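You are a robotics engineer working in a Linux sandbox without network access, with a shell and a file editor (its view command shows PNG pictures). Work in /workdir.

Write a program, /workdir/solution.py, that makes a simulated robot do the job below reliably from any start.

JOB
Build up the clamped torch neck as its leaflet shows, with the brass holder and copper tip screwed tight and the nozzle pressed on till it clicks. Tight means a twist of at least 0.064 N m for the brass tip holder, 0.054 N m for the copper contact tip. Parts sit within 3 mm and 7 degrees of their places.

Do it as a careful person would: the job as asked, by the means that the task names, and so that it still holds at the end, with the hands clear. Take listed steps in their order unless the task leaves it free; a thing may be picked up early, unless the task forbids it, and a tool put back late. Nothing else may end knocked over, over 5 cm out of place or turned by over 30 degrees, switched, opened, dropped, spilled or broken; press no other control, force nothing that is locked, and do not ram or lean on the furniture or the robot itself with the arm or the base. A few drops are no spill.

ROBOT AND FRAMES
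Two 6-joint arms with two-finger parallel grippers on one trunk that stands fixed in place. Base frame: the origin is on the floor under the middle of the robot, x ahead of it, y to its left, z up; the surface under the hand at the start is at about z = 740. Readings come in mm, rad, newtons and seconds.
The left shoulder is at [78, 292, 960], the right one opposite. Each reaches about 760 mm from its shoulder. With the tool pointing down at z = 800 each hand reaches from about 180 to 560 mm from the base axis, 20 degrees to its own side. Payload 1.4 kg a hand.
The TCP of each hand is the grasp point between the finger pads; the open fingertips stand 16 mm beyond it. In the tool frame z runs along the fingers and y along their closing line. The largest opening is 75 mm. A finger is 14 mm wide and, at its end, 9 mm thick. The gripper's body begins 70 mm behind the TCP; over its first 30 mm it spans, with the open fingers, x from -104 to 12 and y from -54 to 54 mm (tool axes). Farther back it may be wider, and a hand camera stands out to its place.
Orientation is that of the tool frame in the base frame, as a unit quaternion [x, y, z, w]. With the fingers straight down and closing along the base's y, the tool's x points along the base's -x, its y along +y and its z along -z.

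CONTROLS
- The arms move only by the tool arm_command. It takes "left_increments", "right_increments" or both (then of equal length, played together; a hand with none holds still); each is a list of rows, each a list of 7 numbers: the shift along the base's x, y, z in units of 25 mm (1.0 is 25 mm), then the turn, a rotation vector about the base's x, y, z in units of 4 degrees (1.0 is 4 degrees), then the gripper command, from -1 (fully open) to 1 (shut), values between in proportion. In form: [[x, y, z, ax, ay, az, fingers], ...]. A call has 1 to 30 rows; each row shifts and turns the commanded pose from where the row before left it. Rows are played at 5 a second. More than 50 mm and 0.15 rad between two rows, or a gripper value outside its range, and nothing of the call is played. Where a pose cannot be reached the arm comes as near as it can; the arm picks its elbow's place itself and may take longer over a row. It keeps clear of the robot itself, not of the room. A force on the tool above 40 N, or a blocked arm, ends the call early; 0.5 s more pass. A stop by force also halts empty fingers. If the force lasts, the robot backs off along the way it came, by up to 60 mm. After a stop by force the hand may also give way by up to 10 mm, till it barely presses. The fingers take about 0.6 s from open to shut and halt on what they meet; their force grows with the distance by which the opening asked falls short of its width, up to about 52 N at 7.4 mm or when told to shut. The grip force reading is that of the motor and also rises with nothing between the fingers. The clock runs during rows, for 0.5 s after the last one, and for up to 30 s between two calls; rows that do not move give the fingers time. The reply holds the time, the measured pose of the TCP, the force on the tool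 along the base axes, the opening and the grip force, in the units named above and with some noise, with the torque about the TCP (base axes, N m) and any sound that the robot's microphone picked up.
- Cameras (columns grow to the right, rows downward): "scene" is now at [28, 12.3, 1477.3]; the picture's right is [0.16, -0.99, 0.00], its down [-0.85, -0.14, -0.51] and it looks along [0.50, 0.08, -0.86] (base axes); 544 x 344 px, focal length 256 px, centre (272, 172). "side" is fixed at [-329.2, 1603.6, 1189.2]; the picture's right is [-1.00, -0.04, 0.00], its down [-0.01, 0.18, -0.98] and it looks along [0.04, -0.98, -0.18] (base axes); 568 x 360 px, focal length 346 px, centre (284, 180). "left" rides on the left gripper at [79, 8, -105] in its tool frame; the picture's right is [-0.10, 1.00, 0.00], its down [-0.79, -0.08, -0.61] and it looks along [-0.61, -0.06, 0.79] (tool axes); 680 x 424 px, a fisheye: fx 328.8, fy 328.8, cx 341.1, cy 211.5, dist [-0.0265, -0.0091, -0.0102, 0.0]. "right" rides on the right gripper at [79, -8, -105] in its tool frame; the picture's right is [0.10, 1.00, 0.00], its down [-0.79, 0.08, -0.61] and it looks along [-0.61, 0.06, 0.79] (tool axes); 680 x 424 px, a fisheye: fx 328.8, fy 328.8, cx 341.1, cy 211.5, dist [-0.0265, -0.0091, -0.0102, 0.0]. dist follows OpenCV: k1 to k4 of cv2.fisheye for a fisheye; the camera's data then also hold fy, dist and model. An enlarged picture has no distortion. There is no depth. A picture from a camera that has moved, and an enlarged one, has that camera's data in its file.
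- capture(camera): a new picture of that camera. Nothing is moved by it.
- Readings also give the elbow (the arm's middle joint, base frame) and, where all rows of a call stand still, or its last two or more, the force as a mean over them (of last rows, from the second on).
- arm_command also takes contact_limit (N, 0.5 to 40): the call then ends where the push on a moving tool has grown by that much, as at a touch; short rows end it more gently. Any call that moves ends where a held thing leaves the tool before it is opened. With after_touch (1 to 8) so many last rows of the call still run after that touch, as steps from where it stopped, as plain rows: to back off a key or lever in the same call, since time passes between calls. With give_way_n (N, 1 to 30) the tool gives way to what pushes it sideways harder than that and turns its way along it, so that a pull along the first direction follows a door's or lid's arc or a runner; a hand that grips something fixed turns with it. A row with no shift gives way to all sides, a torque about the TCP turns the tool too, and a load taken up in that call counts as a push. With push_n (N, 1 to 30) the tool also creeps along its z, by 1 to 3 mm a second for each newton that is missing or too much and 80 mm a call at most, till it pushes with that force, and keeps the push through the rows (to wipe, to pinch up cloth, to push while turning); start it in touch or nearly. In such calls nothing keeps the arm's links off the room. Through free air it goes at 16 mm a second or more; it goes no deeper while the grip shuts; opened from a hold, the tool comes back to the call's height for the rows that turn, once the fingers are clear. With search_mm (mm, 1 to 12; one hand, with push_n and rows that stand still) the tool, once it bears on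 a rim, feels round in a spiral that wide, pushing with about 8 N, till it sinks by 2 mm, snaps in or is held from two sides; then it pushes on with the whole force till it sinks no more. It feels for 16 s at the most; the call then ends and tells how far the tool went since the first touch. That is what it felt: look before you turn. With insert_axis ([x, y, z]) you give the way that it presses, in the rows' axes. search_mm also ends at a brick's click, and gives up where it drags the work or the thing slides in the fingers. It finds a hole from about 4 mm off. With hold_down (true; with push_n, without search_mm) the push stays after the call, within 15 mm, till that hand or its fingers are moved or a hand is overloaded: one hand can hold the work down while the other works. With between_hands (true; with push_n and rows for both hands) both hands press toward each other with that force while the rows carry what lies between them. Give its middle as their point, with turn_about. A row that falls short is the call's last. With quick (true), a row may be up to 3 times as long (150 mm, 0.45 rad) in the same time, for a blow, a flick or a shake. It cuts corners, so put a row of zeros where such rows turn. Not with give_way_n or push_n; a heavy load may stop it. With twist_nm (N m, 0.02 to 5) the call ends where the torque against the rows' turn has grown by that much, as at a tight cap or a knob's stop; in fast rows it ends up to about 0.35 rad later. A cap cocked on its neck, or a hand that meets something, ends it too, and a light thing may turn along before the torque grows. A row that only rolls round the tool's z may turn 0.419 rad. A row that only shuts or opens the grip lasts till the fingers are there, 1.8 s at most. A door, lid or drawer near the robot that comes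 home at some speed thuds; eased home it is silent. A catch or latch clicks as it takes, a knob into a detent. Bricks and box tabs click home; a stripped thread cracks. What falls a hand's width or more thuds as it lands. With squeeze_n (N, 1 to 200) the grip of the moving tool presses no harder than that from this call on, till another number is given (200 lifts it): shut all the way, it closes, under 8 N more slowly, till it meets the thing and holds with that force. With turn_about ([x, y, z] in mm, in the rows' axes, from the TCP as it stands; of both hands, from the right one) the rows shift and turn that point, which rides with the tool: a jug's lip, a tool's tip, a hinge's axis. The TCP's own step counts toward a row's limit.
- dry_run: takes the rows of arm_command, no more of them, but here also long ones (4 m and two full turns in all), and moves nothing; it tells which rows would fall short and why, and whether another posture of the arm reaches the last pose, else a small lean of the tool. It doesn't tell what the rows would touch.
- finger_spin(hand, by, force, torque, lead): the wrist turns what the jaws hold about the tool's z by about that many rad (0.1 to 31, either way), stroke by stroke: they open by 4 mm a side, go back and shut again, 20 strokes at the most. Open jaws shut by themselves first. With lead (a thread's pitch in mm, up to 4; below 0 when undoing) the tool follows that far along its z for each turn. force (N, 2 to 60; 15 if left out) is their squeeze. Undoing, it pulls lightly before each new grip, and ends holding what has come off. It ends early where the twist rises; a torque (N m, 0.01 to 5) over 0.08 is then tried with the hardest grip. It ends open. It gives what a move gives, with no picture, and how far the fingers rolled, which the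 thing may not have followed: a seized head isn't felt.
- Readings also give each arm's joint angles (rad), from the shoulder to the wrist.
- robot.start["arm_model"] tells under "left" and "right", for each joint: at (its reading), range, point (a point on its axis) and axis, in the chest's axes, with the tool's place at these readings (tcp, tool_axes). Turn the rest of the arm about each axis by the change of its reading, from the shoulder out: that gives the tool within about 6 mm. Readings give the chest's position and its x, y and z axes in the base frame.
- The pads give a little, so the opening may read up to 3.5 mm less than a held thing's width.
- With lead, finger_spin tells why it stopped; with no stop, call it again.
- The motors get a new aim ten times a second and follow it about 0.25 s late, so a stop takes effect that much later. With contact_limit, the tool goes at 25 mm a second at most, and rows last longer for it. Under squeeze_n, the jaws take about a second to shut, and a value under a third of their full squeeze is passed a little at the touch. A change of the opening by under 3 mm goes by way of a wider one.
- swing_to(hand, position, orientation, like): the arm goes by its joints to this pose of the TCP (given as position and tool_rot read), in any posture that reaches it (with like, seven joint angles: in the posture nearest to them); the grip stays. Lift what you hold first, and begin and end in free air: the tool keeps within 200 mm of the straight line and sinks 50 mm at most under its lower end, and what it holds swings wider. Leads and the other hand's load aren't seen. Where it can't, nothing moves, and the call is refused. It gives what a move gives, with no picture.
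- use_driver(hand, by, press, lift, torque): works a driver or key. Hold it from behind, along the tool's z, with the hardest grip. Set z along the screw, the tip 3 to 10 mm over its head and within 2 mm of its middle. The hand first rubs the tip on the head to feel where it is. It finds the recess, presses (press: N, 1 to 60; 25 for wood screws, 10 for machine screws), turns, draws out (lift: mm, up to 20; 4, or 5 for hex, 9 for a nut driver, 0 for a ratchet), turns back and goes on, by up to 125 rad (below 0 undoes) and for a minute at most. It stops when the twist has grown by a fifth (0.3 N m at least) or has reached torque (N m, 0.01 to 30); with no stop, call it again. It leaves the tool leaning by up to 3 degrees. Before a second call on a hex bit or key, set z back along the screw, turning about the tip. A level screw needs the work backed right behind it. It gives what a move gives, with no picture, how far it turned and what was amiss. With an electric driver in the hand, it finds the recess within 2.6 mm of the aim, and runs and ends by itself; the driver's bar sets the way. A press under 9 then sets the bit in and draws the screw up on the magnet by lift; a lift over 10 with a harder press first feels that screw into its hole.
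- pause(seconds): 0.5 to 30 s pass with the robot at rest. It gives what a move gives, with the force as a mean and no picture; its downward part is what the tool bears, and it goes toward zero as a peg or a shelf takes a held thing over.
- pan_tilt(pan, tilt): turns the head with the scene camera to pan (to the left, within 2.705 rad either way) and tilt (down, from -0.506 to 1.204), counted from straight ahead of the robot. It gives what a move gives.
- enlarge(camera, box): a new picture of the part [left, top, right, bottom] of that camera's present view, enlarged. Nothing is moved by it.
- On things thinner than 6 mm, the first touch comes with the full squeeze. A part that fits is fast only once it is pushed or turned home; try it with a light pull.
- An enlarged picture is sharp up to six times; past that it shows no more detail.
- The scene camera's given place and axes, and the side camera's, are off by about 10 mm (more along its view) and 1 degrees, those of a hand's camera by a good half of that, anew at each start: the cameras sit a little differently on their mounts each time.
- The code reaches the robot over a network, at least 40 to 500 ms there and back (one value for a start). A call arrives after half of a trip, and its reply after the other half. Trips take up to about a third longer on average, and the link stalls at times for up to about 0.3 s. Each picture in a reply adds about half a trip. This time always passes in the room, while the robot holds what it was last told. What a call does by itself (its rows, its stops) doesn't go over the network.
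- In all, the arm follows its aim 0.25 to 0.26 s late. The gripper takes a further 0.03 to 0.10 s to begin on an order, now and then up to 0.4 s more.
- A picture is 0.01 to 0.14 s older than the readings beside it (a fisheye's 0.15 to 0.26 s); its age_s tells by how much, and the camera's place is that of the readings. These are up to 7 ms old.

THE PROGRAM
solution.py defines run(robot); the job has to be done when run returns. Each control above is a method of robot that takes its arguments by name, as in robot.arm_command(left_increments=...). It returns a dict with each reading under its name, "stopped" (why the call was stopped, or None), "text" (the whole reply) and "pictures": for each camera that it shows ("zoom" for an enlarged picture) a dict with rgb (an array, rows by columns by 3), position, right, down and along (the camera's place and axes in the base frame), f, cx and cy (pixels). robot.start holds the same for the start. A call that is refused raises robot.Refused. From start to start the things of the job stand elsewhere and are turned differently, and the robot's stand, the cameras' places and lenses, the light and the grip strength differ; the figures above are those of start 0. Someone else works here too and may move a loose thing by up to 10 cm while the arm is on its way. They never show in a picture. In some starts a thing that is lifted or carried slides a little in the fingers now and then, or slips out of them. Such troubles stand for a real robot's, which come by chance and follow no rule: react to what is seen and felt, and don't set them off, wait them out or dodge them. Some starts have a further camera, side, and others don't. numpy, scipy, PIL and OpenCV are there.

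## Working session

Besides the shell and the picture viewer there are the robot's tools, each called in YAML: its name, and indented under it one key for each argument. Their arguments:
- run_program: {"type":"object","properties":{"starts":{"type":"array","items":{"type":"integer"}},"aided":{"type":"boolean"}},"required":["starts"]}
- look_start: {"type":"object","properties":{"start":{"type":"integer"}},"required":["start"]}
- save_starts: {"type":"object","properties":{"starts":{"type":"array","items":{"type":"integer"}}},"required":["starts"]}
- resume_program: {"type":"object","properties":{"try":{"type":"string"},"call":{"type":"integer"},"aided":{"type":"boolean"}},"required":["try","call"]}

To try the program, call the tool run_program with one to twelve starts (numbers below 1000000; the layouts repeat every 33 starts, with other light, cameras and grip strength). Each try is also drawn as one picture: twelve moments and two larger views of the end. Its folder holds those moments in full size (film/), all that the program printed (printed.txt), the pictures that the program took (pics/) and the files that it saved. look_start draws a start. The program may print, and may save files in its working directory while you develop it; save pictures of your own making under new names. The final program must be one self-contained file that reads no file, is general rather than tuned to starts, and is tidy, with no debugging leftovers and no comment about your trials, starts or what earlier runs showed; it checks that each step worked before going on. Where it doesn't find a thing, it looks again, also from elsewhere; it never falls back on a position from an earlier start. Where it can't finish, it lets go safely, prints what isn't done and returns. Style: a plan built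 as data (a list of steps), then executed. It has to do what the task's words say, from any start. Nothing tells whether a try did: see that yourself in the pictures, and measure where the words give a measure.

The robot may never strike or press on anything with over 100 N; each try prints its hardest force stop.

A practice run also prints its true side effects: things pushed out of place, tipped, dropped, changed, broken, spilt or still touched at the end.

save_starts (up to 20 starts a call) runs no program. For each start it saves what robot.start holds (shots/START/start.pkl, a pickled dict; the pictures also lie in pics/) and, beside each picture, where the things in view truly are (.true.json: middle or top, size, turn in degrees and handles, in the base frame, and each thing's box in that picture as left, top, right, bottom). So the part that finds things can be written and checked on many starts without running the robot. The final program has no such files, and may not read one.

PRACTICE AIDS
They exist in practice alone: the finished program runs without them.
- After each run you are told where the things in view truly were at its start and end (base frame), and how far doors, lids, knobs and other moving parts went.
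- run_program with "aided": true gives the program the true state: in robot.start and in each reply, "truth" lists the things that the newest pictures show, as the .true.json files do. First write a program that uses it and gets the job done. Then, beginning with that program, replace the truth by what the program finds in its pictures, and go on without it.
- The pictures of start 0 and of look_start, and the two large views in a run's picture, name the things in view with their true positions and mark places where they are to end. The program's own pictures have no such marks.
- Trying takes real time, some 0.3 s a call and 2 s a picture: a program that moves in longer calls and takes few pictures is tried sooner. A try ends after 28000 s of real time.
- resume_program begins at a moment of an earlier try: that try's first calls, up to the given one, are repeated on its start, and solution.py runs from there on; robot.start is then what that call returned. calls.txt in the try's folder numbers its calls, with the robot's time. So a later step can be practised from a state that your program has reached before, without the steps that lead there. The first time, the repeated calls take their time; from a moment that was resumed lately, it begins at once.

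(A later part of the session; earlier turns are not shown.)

```bash
cd /workdir && sed -n 1039,1196p solution.py; sed -n 1785,1895p solution.py; sed -n 1992,2161p solution.py
```

```text
    def look(self, points, margin, neck=True):
        """An enlarged picture round these points, with the fingers and the known things as blockers."""
        if not self.steady:
            self.link.call("pause", seconds=0.5)
        self.steady, camera = True, self.camera
        local = carry(inverse(camera), points)
        aside = np.linalg.norm(local[:, :2], axis=1, keepdims=True)
        angle = np.minimum(np.arctan2(aside, local[:, 2:]), 1.3)
        bent = angle * (1 + sum(k * angle ** (2 * n + 2) for n, k in enumerate(self.lens["dist"])))
        pixels = [self.lens["cx"], self.lens["cy"]] + self.lens["f"] * bent * local[:, :2] / aside
        size = np.array(self.lens["rgb"].shape[1::-1])
        pad = margin * self.lens["f"] / np.linalg.norm(local.mean(0))
        side = np.minimum(np.maximum(np.ptp(pixels, axis=0) + 2 * pad, size / 6), size)
        corner = np.clip((pixels.min(0) + pixels.max(0) - side) / 2, 0, size - side)
        box = [int(n) for n in (*corner, *(corner + side))]
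        picture = self.link.call("enlarge", camera=self.side, box=box)["pictures"]["zoom"]
        held = [] if self.load is None else [(self.load.shape, self.pose @ self.hold)]
        return View(picture, camera, self.bench.scenery(neck) + [(Fingers(self.gap), self.pose)] + held)

    def find_fingers(self):
        """Measures where the fingertips are from the camera; gives whether they were seen."""
        view = self.look(carry(self.pose, [[0, s * (self.gap / 2 + 8), z] for s in (1, -1) for z in (16, -25)]), 14)
        view.blockers = []
        fit = locate(view, Fingers(self.gap), self.pose, spread(6, 0.3), 14)
        if fit.score > 0.6:
            self.fingers = self.fingers @ inverse(self.pose) @ fit.pose
        return fit.score > 0.6

    def learn(self, view, fit):
        """Takes in a sighting of the neck and solves for the link errors anew."""
        noise = np.linalg.inv(fit.information + np.linalg.inv(spread(50, 30))) + spread(0.45, 0.18)
        on_tool = self.mount @ inverse(view.pose) @ fit.pose
        self.sightings.append((self.q - [SHOULDER_PLAY * self.slack, 0, 0, 0, 0, 0], on_tool, np.linalg.inv(noise)))
        chain, stiffness = self.chain, np.diag(self.chain.doubt.ravel() ** -2.0)
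        for attempt in range(4):
            normal, pull = stiffness.copy(), -stiffness @ chain.errors.ravel()
            for q, seen_on_tool, weight in self.sightings:
                seen = chain.frames(q, chain.errors)[6] @ seen_on_tool
                miss, slopes = difference(self.bench.neck, seen), chain.slopes(q, seen[:3, 3])
                weight = weight / (1 + (miss @ weight @ miss / 15 if attempt > 1 else 0))
                normal, pull = normal + slopes.T @ weight @ slopes, pull + slopes.T @ weight @ miss
            chain.errors = chain.errors + np.linalg.solve(normal, pull).reshape(7, 6)
        self.uncertainty = np.linalg.inv(normal)
        self.shift = self.shift + self.bench.top - (self.correction @ self.motor_pose @ on_tool)[:3, 3]


# ---------------------------------------------------------------- what a hand's camera measures

SEEN = 0.58     # the share of a shape's edges that must show


def facing(point, yaw, lean, back):
    """A hand pose whose camera sees the point between the fingertips, this far beyond them."""
    R = leaning(yaw, lean)
    return frame(point - back * R @ unit([-79, 0, 105]), R)


def sight_neck(arm, with_plate=False):
    """Looks at the neck and learns from it; gives whether it was seen."""
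    bench, doubt = arm.bench, spread(30, 4)
    if arm.sightings:
        slopes = arm.chain.slopes(arm.q, bench.top)
        doubt = 4 * slopes @ arm.uncertainty @ slopes.T + spread(1.2, 0.4)
    radius, arm.shift = min(60.0, 3 + 1.5 * np.sqrt(np.diag(doubt)[:3].max())), np.zeros(3)
    close, bare = arm.look(carry(bench.neck, [[0, 0, 8], [0, 0, -38]]), radius + 14, neck=False), bench.stack(shown=1)
    fit = locate(close, bench.stack() if radius > 10 else bare, bench.neck, doubt, radius)
    if radius > 10:
        fit = Fit([(close, bare)], bench.neck, doubt, fit.pose)
    if fit.score < SEEN:
        return False
    if with_plate:
        wide = arm.look(carry(fit.pose, Plate.CENTRE + [[0, 95, 0], [0, -95, 0]]), 50, neck=False)
        top = fit.pose[:3, 3]
        turns = [turned(fit.pose, angle * DEG, top) for angle in range(-8, 9, 2)]
        starts = [frame(top, swing(moved[:3, :3] @ Plate.CENTRE, carry(moved, Plate.CENTRE) - top) @ moved[:3, :3])
                  for _, moved in candidates(wide, PLATE, turns, 14)[:3]]
        both = [Fit([(close, bare), (wide, PLATE)], bench.neck, doubt, start) for start in starts]
        fit = max([fit] + both, key=lambda found: (found is not fit and found.score > 0.7) + found.score)
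    arm.learn(close, fit)
    return True


def face(arm, point, turn, lean, back, margin=24.0):
    """Brings the hand to where its camera sees a point, or further back if need be; gives whether it could."""
    spheres = hand_spheres(arm.opening, arm.chain.sign)
    for more in (0, 25, 50, 90, 140, 200):
        pose = facing(point, arm.outward(point) + turn * DEG, lean * DEG, back + more)
        if arm.reach(pose) > 0.08 and arm.bench.clearance(placed(spheres, pose)) > 25 and arm.crowding(pose) < CROWDED:
            with suppress(NoWay):
                arm.travel(pose, margin)
                return True
    return False


def calibrate(arm):
    """Learns an arm's errors from looks at the neck, first from afar and then from the postures of the work."""
    top, fingers_seen, arm.opening = arm.bench.top, False, 40.0
    for look in ((0, 15, 130), (35, 10, 110), (-35, 10, 110), (0, 30, 80), (20, 25, 170), (-20, 25, 170)):
        if len(arm.sightings) < 4 and face(arm, top, *look, 24 if arm.sightings else 60):
            sight_neck(arm, with_plate=True)
    if len(arm.sightings) < 2:
        raise Trouble(f"the {arm.side} hand's camera does not find the neck")
    for look in ((30, 40, 30), (-30, 40, 30), (-55, 55, 30), (0, 50, 30), (55, 55, 30)):
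        if face(arm, top + 45 * UP, *look):
            sight_neck(arm)
            fingers_seen = fingers_seen or arm.find_fingers()
    if not fingers_seen:
        raise Trouble(f"the {arm.side} hand's camera does not find its own fingers")
    arm.calibrated = True


def see_part(arm, part, pose, radius, tilt=1.2):
    """Fits a part that is within radius of a pose; if it looks odd, it may also be well tilted from there."""
    view = arm.look(part.ends(pose), radius + part.radius + 3)
    yaw = tilt if abs(pose[2, 2]) > 0.97 and part.shape is not HOLDER else 10
    fit = locate(view, part.shape, pose, spread(0.5 * radius, [tilt, tilt, yaw]), radius, part.spins())
    if fit.score < 0.75:
        tilts = [rotation(10 * DEG * axis) @ R for axis in circle(1, 0, 1)[2][::4] for R in part.spins()]
        other = locate(view, part.shape, pose, spread(radius, 10), radius + 4, tilts + part.spins())
        fit = other if other.score > fit.score + 0.1 else fit
    return fit


def see_tumbled(arm, part, radius):
    """Fits a part that may rest in any attitude."""
    middle, reach = part.middle(part.pose), radius + part.length / 2
    view = arm.look(middle[None], reach + part.radius + 3)
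    fits = [locate(view, part.shape, frame(middle), spread(radius, doubt), reach, part.attitudes(tilt))
            for tilt, doubt in ((0, [1.2, 1.2, 10]), (90, [3, 3, 10]), (40, 12))]
    return max(fits, key=lambda found: found.score)


def seek_slipped(arm):
    """The likeliest pose of a held part that may have slid far down and swung round between the pads."""
    part, pads, held = arm.load, carry(arm.pose, [0, 0, 8]), arm.pose @ arm.hold
    poses = [turned(raised(held, -slid), swung * DEG, pads, arm.pose[:3, 1])
             for slid in np.arange(0, part.length - part.low, 8) for swung in range(-48, 49, 8)]
    view = arm.look(np.vstack([part.ends(pose) for pose in poses]), part.radius + 3)
    fits = [Fit([(view, part.shape)], pose, spread(5, 5), rounds=Fit.QUICK)
            for _, pose in candidates(view, part.shape, poses, 8)[:8]]
    return max(fits, key=lambda fit: fit.score).pose if fits else held


def see_hold(arm):
    """Measures how the held part lies between the fingers; gives whether it was seen."""
    def better(old, new):
        return new if new.score > old.score + 0.1 or old.score < SEEN else old

    fit = see_part(arm, arm.load, arm.pose @ arm.hold, 3, 2.5)
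    if fit.score < 0.7:
        fit = better(fit, see_part(arm, arm.load, arm.pose @ arm.hold, 12, 8))
    if fit.score < 0.7:
        fit = better(fit, see_part(arm, arm.load, seek_slipped(arm), 5, 5))
    if fit.score >= SEEN:
        arm.hold = inverse(arm.pose) @ fit.pose
    return fit.score >= SEEN


def set_down(arm, place):
    """Lowers the held part at a place till the table takes it, and leaves it there."""
    part, arm.shift = arm.load, np.zeros(3)
    arm.travel(raised(place.hand, 35))
    if not arm.laden:
        raise Trouble(f"the {part.name} is no longer between the fingers")
    see_hold(arm)
    R = (place.hand @ arm.hold)[:3, :3]
    place.foot = frame(place.foot[:3, 3], swing(R[:, 2], place.foot[:3, 2]) @ R)
    place.hand = place.foot @ inverse(arm.hold)
    arm.settle(raised(place.hand, 12), 4)
    arm.touch_down(place.hand, 14, 0.5)
    arm.open(arm.gap + 5)
    arm.link.call("pause", seconds=2)   # a part that rolls comes to rest between the fingers
    arm.open(place.opening)
    part.pose = frame(place.foot[:3, 3], part.level(place.foot[:3, :3]))
    arm.withdraw(backed(arm.aim, 10 + np.linalg.norm(difference(place.hover, place.hand)[:3])))


def check_hold(arm):
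    """Makes sure that the held part can be put on as it lies in the fingers; gives the frame to do it in."""
    reach, base = stance(arm, arm.load, arm.hold)
    if reach < 0 or purchase(arm.load, inverse(arm.hold)) < 2:
        raise Trouble(f"the {arm.load.name} lies badly in the fingers")
    return base


def take_bearings(arm):
    sight_neck(arm)
    measure_hold(arm)
    check_hold(arm)


def put_on(arm):
    """Feels the held part on to the neck, lowers it till it rests and lets go."""
    part, bench, arm.shift = arm.load, arm.bench, np.zeros(3)
    base = check_hold(arm)

    def at(forward, height, tilt=0.0, left=0.0):
        return poised(arm.hold, base @ frame([forward, left, part.mouth + height], rotation([0, -tilt * DEG, 0])))

    def foot():
        return (inverse(base) @ arm.pose @ arm.hold)[:3, 3] - part.mouth * UP

    if part.length > 50:    # a long part is checked short of the neck, which it could hit if it has slid on the way
        with suppress(NoWay):
            arm.travel(at(-50, bench.summit + 20 - part.mouth))
            measure_hold(arm)
            base = check_hold(arm)
    arm.travel(at(0, bench.summit + 20 - part.mouth))
    for height in (bench.summit + 8 - part.mouth, 9):
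        take_bearings(arm)
        arm.line(at(0, height), 4, trim=0.5)
    rest = part.loose - part.mouth
    for ahead, left in AIMS:
        way = np.add(part.way, [ahead, 0, 0])
        arm.line(at(*way[0] + [0, 4, 0], left), 3, trim=0.5)
        take_bearings(arm)
        arm.line(at(*way[0], left), 1.2, trim=np.array([0.5, 0.5, 0.9, 0.5, 0.5, 0.5]))
        arm.follow([at(*key, left) for a, b in zip(way, way[1:])
                    for key in np.linspace(a, b, int(max(abs(b - a) / [1.2, 1.2, 2.5])) + 2)[1:]])
        if foot()[2] < way[-1, 1] / 2 + 0.5 and np.hypot(*foot()[:2]) < 5:
            arm.follow([at(0, height) for height in np.linspace(way[-1, 1], rest, int(abs(rest - way[-1, 1]) / 2) + 2)])
            measure_hold(arm)
            if foot()[2] < min(rest + 5, rest / 2):
                break
        forward, left, _ = foot()
        arm.line(at(forward, 8, 0, left), 2)
    else:
        raise Trouble(f"the {part.name} does not go on")
    part.pose = spun(heading((arm.pose @ arm.hold)[:3, 0]), bench.top + part.loose * UP)
    part.mounted = True
    arm.open(2 * part.radius + 14)
    arm.withdraw(backed(arm.aim, 45))
    sight_mounted(arm, part)


class Wrench:
    """A hand at a part on the neck; it turns about the neck's axis, and angles count from the middle of its sweep."""
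    STROKE, PITCH = 60 * DEG, 1.0

    def __init__(self, arm, part, higher, leans, sweep):
        self.arm, self.part, self.sweep, self.low = arm, part, sweep, part.low + higher
        self.height, self.angle, self.opening = part.pose[2, 3] - arm.bench.top[2], 0.0, 2 * part.radius + 12
        arm.opening, arm.shift = self.opening, np.zeros(3)
        body, found = hand_spheres(30, arm.chain.sign)[FINGER_SPHERES:], []
        for (rank, self.lean), turn in product(enumerate(leans), np.arange(-20, 21, 10) * DEG):
            self.centre = arm.outward(arm.bench.top) + turn
            hands = [self.hand(angle) for angle in (-sweep, 0, sweep)]
            room = min(arm.bench.clearance(placed(body, hand)) for hand in hands)
            merit = min(arm.reach(*hands), 0.13, (room - 6) / 50) - rank / 100 - abs(turn) / 100
            found.append((merit, self.lean, self.centre))
        _, self.lean, self.centre = max(found)

    def hand(self, angle, down=0.0):
        foot = frame(self.arm.bench.top + (self.height - down) * UP)
        return foot @ grip(self.centre + angle, self.lean * DEG, self.low)

    def come_near(self):
        goal = self.hand(self.angle)
        if angle_between(self.arm.aim, goal) > 5 * DEG or np.linalg.norm(difference(self.arm.aim, goal)[:3]) > 55:
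            self.arm.travel(backed(goal, 45))

    def sight(self):
        """Measures the part, and leaves the open fingers round it; gives how far it is over its seat."""
        self.come_near()
        self.height = sight_mounted(self.arm, self.part)
        self.come_near()
        self.arm.line(self.hand(self.angle), 6, trim=0.5)
        return self.height - self.part.seat

def torch_parts():
    """The parts, those that are easiest to tell in a picture first."""
    return [
        Part("insulator ring", RING, 29, 12, (0, 12), 1.2, (0.83, 0.14), True, 0, -28, -28, HOOK_ON),
        Part("copper contact tip", TIP, 10, 34, (8, 27), 11, (0.56, 0.46), False, 26, 21, 18, SLIDE_IN),
        Part("brass tip holder", HOLDER, 12, 26, (0, 26), 9, (0.17, 0.65), True, 7.85, 3, 0, SLIDE_IN),
        Part("nozzle", NOZZLE, 27, 76, (0, 54), 16, None, False, 24, -5, -16, HOOK_OVER),
        Part("gas diffuser", DIFFUSER, 20, 24, (0, 24), 4, (0.03, 0.06), True, 26, 0, 0, HOOK_ON)]


class Job:
    """The robot at the bench."""
    LIKELY, SURE = 0.55, 0.72   # merits of a find
    NEAR, WIDE = (range(-260, 0, 80), range(-300, 200, 80)), (range(-260, 80, 80), range(-620, 280, 80))

    def __init__(self, robot):
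        self.link, self.bench = Link(robot), Bench(torch_parts())
        self.head, self.arms = Head(self.link), [Arm(self.link, side, self.bench) for side in ("left", "right")]

    def rise(self):
        for arm in self.arms:
            arm.rise()

    def survey(self):
        """Finds the neck, and then the parts."""
        bench, head = self.bench, self.head
        for point in (None, [500, 0, TABLE], [400, 450, TABLE], [400, -450, TABLE]):
            for guess in clamp_guesses(head.glance(point)):
                head.glance(carry(guess, [-90, -50, -NECK_HEIGHT]))
                fit = fit_clamp(head.study(carry(guess, list(product((-70, 70), (-200, 60), (-150, 30))))), guess)
                if fit.score > 0.7:
                    head.error = levelling(head.wide, fit.pose)
                    bench.neck = head.error @ fit.pose
                    self.arms.sort(key=lambda arm: np.linalg.norm(bench.top - arm.chain.shoulder))
                    return self.look_over(self.NEAR)
        raise Trouble("the clamped neck is not in sight")

    def look_over(self, area):
        """Finds the peg board and the loose parts in an area, with the head; gives the merit of each find."""
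        bench, places, merits = self.bench, self.bench.spots(*area), {}
        self.head.glance()
        view = self.head.study(np.vstack([places + corner for corner in product((-50, 50), (-50, 50), (0, 60))]))
        board = find_board(view, bench.neck)
        bench.board = bench.board if board is None else board
        finder = Finder(view, bench, 80, 0.7)
        for part in bench.parts:
            if not part.mounted:
                merits[part], pose = finder.find(part, places)
                if merits[part] > (self.LIKELY if part.pose is None else self.SURE):
                    part.pose = pose
        return merits

    def search(self, part):
        """Looks for a lost part with the head, then on the neck, then from above with the hands' cameras."""
        self.rest()
        best = self.look_over(self.WIDE)[part], part.pose
        if best[0] > self.SURE:
            return
        part.pose = None
        if part.lifted and seek_on_neck(self.take(self.arms[0]), part):
            return
        spots = list(self.bench.spots((-20, -180), (-40, 140, -220, -400)))
        for spot in ([] if best[1] is None else [np.r_[part.middle(best[1])[:2], TABLE]]) + spots:
            if best[0] <= self.SURE:
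                best = max(best, self.look_down(part, spot), key=lambda find: find[0])
        if best[0] <= self.LIKELY:
            raise Trouble(f"the {part.name} is nowhere to be seen")
        part.pose = best[1]

    def look_down(self, part, spot):
        """The best (merit, pose) of a part round a spot on the table, as the nearer hand's camera sees it."""
        arm = self.take(min(self.arms, key=lambda arm: np.linalg.norm(spot - arm.chain.shoulder)))
        arm.shift, arm.opening, turn = np.zeros(3), 10.0, arm.random.uniform(-30, 30)
        beyond = carry(spun(arm.outward(spot) + turn * DEG, spot), [80, 0, 0])
        if not any(face(arm, beyond, turn, lean, 190) for lean in (-10, 10, 30)):
            return 0.0, None
        places = spot + list(product(range(-100, 101, 40), range(-100, 101, 40), (0,)))
        return Finder(arm.look(places, 20), self.bench, 40, 5.0).find(part, places)

    def rest(self, but=None):
        for arm in self.arms:
            if arm is not but:
                arm.rest()

    def take(self, arm):
        """Makes an arm ready for work, with the other one out of its way."""
        self.rest(but=arm)
        if not arm.calibrated:
            calibrate(arm)
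        return arm

    def mount(self, part):
        """Fetches a part, pushing it clear or changing the grip on the table if need be, and puts it on the neck."""
        for _ in range(4):
            if part.pose is None:
                self.search(part)
            if part.mounted:
                return
            fetch = plan_fetch(self.arms, part, self.arms)
            if fetch is None:
                arm, start, shift = plan_push(self.arms, part)
                push_clear(self.take(arm), part, start, shift)
                continue
            arm, grasp, place = fetch
            place = pick_up(self.arms, self.take(arm), part, grasp, place)
            if place is None:
                return put_on(arm)
            set_down(arm, place)
        raise Trouble(f"no good grip has been found on the {part.name}")

    def recover(self):
        """After trouble, gets the hands empty and clear."""
        for arm in self.arms:
            if arm.laden:
                arm.withdraw(raised(arm.aim, 40))
                place = resting_place(arm, arm.load, arm.hold)
                if place is None:
                    raise Trouble(f"there is no place to put the {arm.load.name} down")
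                set_down(arm, place)
            elif abs(arm.q - RAISED)[1:].max() > 0.1:
                arm.open(max(arm.opening, arm.gap + 12))
                arm.withdraw(backed(arm.aim, 40))

    def let_go(self):
        if self.bench.neck is not None:
            self.recover()
            self.rest()

    def do(self, name, fasten=None, *arguments):
        part = next(part for part in self.bench.parts if part.name == name)
        if not part.mounted:
            self.mount(part)
        if fasten:
            fasten(self.take(self.arms[0]), part, *arguments)

    def attempt(self, action, *arguments):
        """Carries out a step, beginning anew after trouble; gives whether it was done."""
        for count in range(10):
            try:
                if count and self.bench.neck is not None:
                    self.recover()
                action(self, *arguments)
                return True
            except (Trouble, ArithmeticError, LookupError, ValueError, cv2.error) as trouble:
                print(f"Trouble: {trouble}.")
        return False


PLAN = [
    ("raise the arms out of the head's view", Job.rise),
    ("find the neck and the parts", Job.survey),
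    ("slide the insulator ring over the neck", Job.do, "insulator ring"),
    ("set the brass tip holder on the stud", Job.do, "brass tip holder"),
    ("screw the brass tip holder tight", Job.do, "brass tip holder", screw_by_flats),
    ("slide the gas diffuser over the holder", Job.do, "gas diffuser"),
    ("set the copper contact tip in the holder", Job.do, "copper contact tip"),
    ("screw the copper contact tip tight", Job.do, "copper contact tip", screw_by_friction, 0.054),
    ("slide the nozzle over the tip", Job.do, "nozzle"),
    ("press the nozzle on till it clicks", Job.do, "nozzle", press_home),
    ("take the hands away", Job.rest)]


def run(robot):
    job = Job(robot)
    for index, (words, *step) in enumerate(PLAN):
        if not job.attempt(*step):
            job.attempt(Job.let_go)
            print("Not done:", "; ".join(step[0] for step in PLAN[index:]))
            return
        print("Done:", words)
```

```bash
cd /workdir && cat mk.sh; echo ---; cat dev.sol; echo ---; cat devrun.py; echo ---; cat chk.py; echo ---; ls src old; cat dbg.py
```

```text
#!/bin/bash
# lib.py = all sources; "mk.sh final" also makes it the solution
cd /workdir && cat src/*.py > lib.py && python -m py_compile lib.py && { [ "$1" = final ] && cp lib.py solution.py; true; }
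---
import sys; sys.path.insert(0,'/workdir')
import devrun
def run(robot): devrun.run(robot)
---
"""Development wrapper: logs what lib does. solution.py = 'from devrun import *'."""
from dbg import *
import sys,lib,time,builtins,traceback
IMS=[];S={'n':0,'job':None,'t0':time.time()}
LOG=open('log.txt','w') if os.getcwd()!='/workdir' else None
def log(*a):
    j=S['job'];print('[%d %.0fs]'%(S['n'],j.link.readings['time'] if j else 0),*a,file=LOG,flush=True)
def both(*a): builtins.print(*a);log(*a)
lib.print=lambda *a:(log if str(a[0]).startswith('Done') else both)(*a)
def wrap(owner,name,after=None,before=None):
    f=getattr(owner,name)
    def g(*a,**k):
        if before: before(*a,**k)
        r=f(*a,**k)
        if after: after(r,*a,**k)
        return r
    setattr(owner,name,g)
def tr(part):
    t=truth(S['job'].link,part.name);return t and (t['centre'],t['yaw'],t['tilt'],t['foot_top_z'])
def keep(tag,view,items):
    im=np.ascontiguousarray(draw(view,items));im=cv2.resize(im,None,fx=.5,fy=.5,interpolation=cv2.INTER_AREA)
    cv2.putText(im,'%d %s'%(S['n'],tag),(2,12),0,.4,(255,255,0));os.makedirs('ims',exist_ok=True);Image.fromarray(im).save('ims/%04d.png'%S['n'])
def counted(self,control,**k):
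    S['n']+=1
wrap(lib.Link,'call',before=counted,after=lambda r,self,control,**k:[log('  !!',control,l) for l in r['text'].split('\n') if l.startswith(('heard','stopped')) or 'fall short' in l or 'out of reach' in l])
wrap(lib.Arm,'look',lambda v,*a,**k:S.update(view=v))
wrap(lib.Arm,'learn',before=lambda arm,v,f:(log('  neck',arm.side[0],dd(f.pose,arm.bench.neck),'%.2f'%f.score,f.count),keep('neck %.2f'%f.score,v,[(arm.bench.stack(1),f.pose)])))
wrap(lib,'sight_neck',lambda r,arm,*a,**k:r or (log('  NECK NOT SEEN'),keep('NO neck',S['view'],[(NECK,arm.bench.neck)])))
wrap(lib.Arm,'find_fingers',lambda r,arm:(log('  fingers',r,dd(arm.fingers,frame())),keep('fingers',S['view'],[(Fingers(arm.gap),S['view'].pose@inverse(arm.mount)@arm.fingers)])))
wrap(lib,'see_part',lambda f,arm,part,pose,*a:(log('  see',part.name,'held' if arm.load else 'on' if part.mounted else 'loose',dd(f.pose,pose),'%.2f'%f.score,f.count,'| rel',f.pose[:3,3]-arm.bench.top,'gap',arm.gap,tr(part)),keep('%s %.2f'%(part.name[-6:],f.score),S['view'],[(part.shape,f.pose)])))
def desc(arm,g,part):
    h=inverse(g.foot)@g.hand;lean=np.degrees(np.arctan2(-h[2,0],-h[2,2]));tips=carry(h,FINGERTIP)
    return f"{arm.side[0]} c{g.cost:.0f} l{lean:.0f} lo{tips[:,2].min():.0f} o{g.opening-2*part.radius:.0f} p{purchase(part,h):.0f} {show(g.hand)}"
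wrap(lib,'plan_fetch',lambda r,arms,part,*a:log(' plan',part.name,r and desc(r[0],r[1],part),r and r[2] and 'RELAY '+show(r[2].foot),'at',carry(inverse(arms[0].bench.neck),part.middle(part.pose)).round()))
wrap(lib,'plan_push',lambda r,arms,part:both(' plan PUSH',part.name,r[0].side,show(r[1]),r[2]))
def foot(arm):
    top=arm.bench.top;Rr=rotation(-arm.outward(top)*UP);P=arm.pose@arm.hold
    return np.r_[Rr@(P[:3,3]-top),np.degrees((Rr@P[:3,2])[:2])]
wrap(lib.Arm,'follow',lambda r,arm,poses,*a,**k:arm.load and np.linalg.norm(foot(arm)[:2])<15 and log('   foot',foot(arm),'miss',dd(arm.pose,poses[-1])[:3],'F',arm.read('force')))
wrap(lib.Arm,'shut',lambda r,arm,sq:S.get('w') or log('  shut gap',arm.gap,arm.read('grasp_force'),'miss',dd(arm.pose,arm.aim)[:3],'F',arm.read('force')))
wrap(lib.Arm,'settle',lambda r,arm,goal,*a:log('  settled',dd(arm.pose,goal)[:3],'F',arm.read('force')))
wrap(lib.Arm,'touch_down',lambda r,arm,goal,*a:log('  touched',dd(arm.pose,goal)[:3],'F',arm.read('force')))
wrap(lib.Arm,'travel',lambda r,arm,*a:log('  travel',arm.side[0],arm.q,'shift',arm.shift))
wrap(lib.Job,'look_over',lambda r,job,*a:[log(' found',p.name,p.pose is not None and (p.middle(p.pose),round(tilt_of(p.pose)/DEG)),tr(p)) for p in job.bench.parts if not p.mounted])
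wrap(lib.Finder,'find',lambda r,F,part,*a:log('  merit',part.name,'%.2f'%r[0]))
wrap(lib.Wrench,'stroke',lambda r,w,start,*a,**k:(S.update(w=0),log('  stroke %.0f..%.0f'%(start/DEG,w.angle/DEG),np.array(r[0]),r[1],np.array(S['g']),'miss',S['m'])),lambda *a,**k:S.update(w=1,g=[]))
wrap(lib.Wrench,'turn',lambda r,w,*a,**k:S.get('w') and (S['g'].append(w.arm.gap),S.update(m=dd(w.arm.pose,w.arm.aim)[:3])))
wrap(lib.Arm,'push',lambda r,arm,pose,f:log('  push',-f[2],'z %.1f'%(arm.pose[2,3]-arm.bench.top[2]),dd(arm.pose,pose),'F',arm.read('force')))
wrap(lib.Wrench,'__init__',lambda r,w,*a,**k:log(' wrench lean',w.lean))
wrap(lib.Job,'__init__',lambda r,job,robot:S.update(job=job))
def snapshot(job,*step):
    k=[tuple(s[1:]) for s in lib.PLAN].index(step) if step in [tuple(s[1:]) for s in lib.PLAN] else 99
    r,w=job.link.robot,getattr(job.head,'wide',None);job.link.robot=job.head.wide=None
    ids={id(getattr(lib,n)):n for n in('NECK','RING','HOLDER','DIFFUSER','TIP','NOZZLE')}
    class P(pickle.Pickler):
        def persistent_id(s,o): return ids.get(id(o))
    P(open('step%d.pkl'%k,'wb')).dump((job.link,job,S['n']));job.link.robot,job.head.wide=r,w
    log('STEP',k,'real %.0f'%(time.time()-S['t0']))
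wrap(lib.Job,'attempt',before=snapshot)
_play=lib.Arm.play
def play(arm,aims,*a,**k):
    if arm.load is not None and arm.load.name in S.get('drop',[]) and len(aims)>9:
        S['drop'].remove(arm.load.name);rng=np.random.default_rng(int(arm.link.readings['time']*10))
        _play(arm,aims[:rng.integers(1,len(aims)-2)]);o=arm.opening;arm.opening=arm.gap+6
        log('DROP',arm.load.name,carry(inverse(arm.bench.neck),arm.pose[:3,3])+143*UP)
        _play(arm,[arm.asked]*4);arm.opening=o;_play(arm,[arm.asked]*4)
        S['force']=S.get('pushes');raise Trouble('test drop')
    return _play(arm,aims,*a,**k)
lib.Arm.play=play
_pf=lib.plan_fetch
def pf(arms,part,*a):
    if S.get('force') and part.lifted: S['force']=False;return None
    return _pf(arms,part,*a)
lib.plan_fetch=pf
class Abort(Exception): pass
def shown(*a):
    S['lost']=S.get('lost',0)+('nowhere' in a[0] or 'neither' in a[0])+1.5*('no good grip' in a[0])
    if S['lost']>=3:
        both(*a);snapshot(S['job']);raise Abort()
    if sys.exc_info()[0] not in (None,Trouble): log(traceback.format_exc())
    (log if str(a[0]).startswith('Done') or 'test drop' in a[0] else both)(*a)
lib.print=shown
def run(robot,resume=None,steps=None,drop=(),pushes=False):
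    S['pushes']=pushes
    S['drop']=[NAMES[n].replace('conical ','') for n in drop]
    if resume:
        link,job,S['n']=load(resume,robot);S['job']=job
        for a in job.arms: a.steady,a.random=False,np.random.default_rng(0)
        for p,new in zip(job.bench.parts,torch_parts()): p.way,p.low,p.letdowns=new.way,new.low,getattr(p,'letdowns',[])
    else: job=lib.Job(robot)
    try:
        for k in steps or range(len(lib.PLAN)):
            if not job.attempt(*lib.PLAN[k][1:]):
                both('NOT DONE',lib.PLAN[k][0]);job.attempt(lib.Job.let_go);return
        both('ALL DONE real %.0f s, %d calls'%(time.time()-S['t0'],S['n']))
    except Abort: both('ABORTED')
    except Exception: both(traceback.format_exc())
---
import ast,collections,re
s=open('/workdir/solution.py').read();t=ast.parse(s)
words=collections.Counter(re.findall(r'[A-Za-z_]\w*',re.sub(r'""".*?"""|#.*','',s,flags=re.S*0)))
for n in ast.walk(t):
    if isinstance(n,(ast.FunctionDef,ast.ClassDef)) and words[n.name]<2 and not n.name.startswith('__') and n.name!='run': print('unused',n.name)
    if isinstance(n,ast.Name) and isinstance(n.ctx,ast.Store) and words[n.id]<2: print('unused name',n.id)
    if isinstance(n,ast.Attribute) and isinstance(n.ctx,ast.Store) and words[n.attr]<2: print('unused attr',n.attr)
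    if isinstance(n,ast.FunctionDef):
        loads={x.id for x in ast.walk(n) if isinstance(x,ast.Name) and isinstance(x.ctx,ast.Load)}
        for x in ast.walk(n):
            if isinstance(x,ast.Name) and isinstance(x.ctx,ast.Store) and x.id not in loads and x.id!='_': print('local',n.name,x.id)
        for a in n.args.args:
            if a.arg not in loads and a.arg!='self': print('arg',n.name,a.arg)
print(len(s.splitlines()),max(map(len,s.splitlines())),[w for w in('open(','truth','pickle','os.') if re.search(r'(?<![\w.])'+re.escape(w),s)])
---
old:
final_v1.py
final_v2.py
final_v3.py
final_v4.py
geo.py
src_c4a
src_v1
src_v2
src_v2final
src_v3final
src_v4final
t1.py
t2.py
t3.py
t4.py
t5.py
t6.py
t7.py
t8.py
t9.py

src:
a_geometry.py
b_shapes.py
c_vision.py
d_kinematics.py
e_bench.py
f_arm.py
g_calibrate.py
h_survey.py
i_finder.py
j_grasp.py
k_work.py
l_job.py
from lib import *
from PIL import Image
import pickle
np.set_printoptions(precision=2,suppress=True,linewidth=170)
def draw(view,items,zoom=1,crop=None,flip=True,gamma=0.75):
    im=cv2.resize(view.rgb,None,fx=zoom,fy=zoom,interpolation=cv2.INTER_CUBIC)
    im=(255*(im/255.)**gamma).astype(np.uint8);pts=[]
    for shape,pose in items:
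        _,px,n=view.outline(shape,pose,0.6)
        if not len(px): continue
        d,w=[x[:,0] for x in view.edges_near(px,n,1.5)];pts.append(px)
        for uv,r,ww in zip(px,d,w):
            u,v=np.round((uv+.5)*zoom-.5).astype(int)
            cv2.circle(im,(int(u),int(v)),1 if zoom>1 else 0,(0,255,0) if abs(r)<1.2 and ww>.3 else (255,0,255),-1)
    if crop and pts:
        p=np.vstack(pts);c=((p.min(0)+p.max(0))/2*zoom).astype(int);w,h=crop
        im=np.pad(im,((h,h),(w,w),(0,0)))[c[1]+h-h//2:c[1]+h+h//2,c[0]+w-w//2:c[0]+w+w//2]
    return im[::-1,::-1] if flip else im
def sheet(ims,cols,path='/workdir/v/a.png'):
    h=max(i.shape[0] for i in ims);w=max(i.shape[1] for i in ims);rows=-(-len(ims)//cols)
    W=np.zeros((rows*h,cols*w,3),np.uint8)
    for k,i in enumerate(ims): W[k//cols*h:k//cols*h+i.shape[0],k%cols*w:k%cols*w+i.shape[1]]=i
    Image.fromarray(W).save(path)
import lib,os,copy
NAMES={'ring':'insulator ring','holder':'brass tip holder','diffuser':'gas diffuser','tip':'copper contact tip','nozzle':'conical nozzle'}
mkparts=torch_parts
def truth(link,name):
    return next((t for t in link.readings.get('truth',[]) if name in t['name']),None)
def from_truth(link,bench):
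    for p in bench.parts:
        t=truth(link,p.name)
        if t and not p.mounted: p.pose=frame([*t['centre'][:2],t['foot_top_z'][0]],rotation(UP*t['yaw']*DEG))
    t=truth(link,'blue peg board')
    if t: bench.board=frame([*t['centre'][:2],740],rotation(UP*t['yaw']*DEG))
def save(name,link,*objs):
    r=link.robot;link.robot=None
    ids={id(getattr(lib,n)):n for n in('NECK','RING','HOLDER','DIFFUSER','TIP','NOZZLE')}
    class P(pickle.Pickler):
        def persistent_id(s,o): return ids.get(id(o))
    P(open(name,'wb')).dump((link,)+objs);link.robot=r

def load(name,robot):
    class U(pickle.Unpickler):
        def persistent_load(s,n): return getattr(lib,n)
    o=U(open(name,'rb')).load();o[0].robot=robot
    if robot is not None: o[0].readings.update({k:v for k,v in robot.start.items() if k!='pictures'})
    return o
def show(T): return f"{T[:3,3]} z{np.degrees(T[:2,2])} yaw {np.degrees(heading(T[:3,0])):.1f}"
def dd(a,b): return difference(a,b)*[1,1,1,57.3,57.3,57.3]
import json,glob
def picfile(path):
    p=json.load(open(path[:-4]+'.json'));p['rgb']=np.asarray(Image.open(path).convert('RGB'));return p
NECKS={0:(558,-25,0),1:(558,75,0),2:(558,75,0),3:(558,-25,0),5:(558,175,0),6:(508,25,0),8:(518,-59,-45),9:(518,-59,-45),10:(508,25,0),11:(589,-59,-45),12:(518,-59,-45),13:(483,-307,-45),14:(589,-59,-45),15:(508,75,0),16:(412,448,45),17:(558,25,0),18:(508,125,0),19:(589,-59,-45)}
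def surveys(which=None):
    for n in which or NECKS:
        pics,T=pickle.load(open(sorted(glob.glob(f'/workdir/runs/03[012]_start{n}/survey.pkl'))[-1],'rb'))
        yield n,[View(*p,shrink=2) for p in pics],T
def callpic(run,call):
    calls=[l.split() for l in open(f'/workdir/runs/{run}/calls.txt') if l[0].isdigit()]
    k=sum(c[-1] in('capture','enlarge') for c in calls if int(c[0])<=call)
    fs=[f for f in sorted(glob.glob(f'/workdir/runs/{run}/pics/*.png'),key=lambda f:int(os.path.basename(f).split('_')[0])) if not os.path.basename(f).startswith('000')]
    return picfile(fs[k-1])
def replay(job,run,first):
    """Makes the link hand out the recorded pictures from this call on."""
    n=[first-1];calls={int(l.split()[0]):l.split()[-1] for l in open(f'/workdir/runs/{run}/calls.txt') if l[0].isdigit()}
    def call(control,**k):
        n[0]+=1
        while calls[n[0]]!=control: n[0]+=1
        p=callpic(run,n[0]) if control in('capture','enlarge') else None
        return {'pictures':{'scene':p,'zoom':p},'text':'','stopped':None}
    job.link.call=call
def near(view,shape,pose,half=38,zoom=4):
    c=np.round(view.project(carry(pose,[0,0,10]))).astype(int);x0,y0=np.maximum(c-half,0)
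    v=View({'rgb':np.ascontiguousarray(view.rgb[y0:y0+2*half,x0:x0+2*half]),'f':view.f,'cx':view.centre[0]+.5-x0,'cy':view.centre[1]+.5-y0},view.pose,view.blockers)
    return draw(v,[(shape,pose)],zoom,None,False)
```

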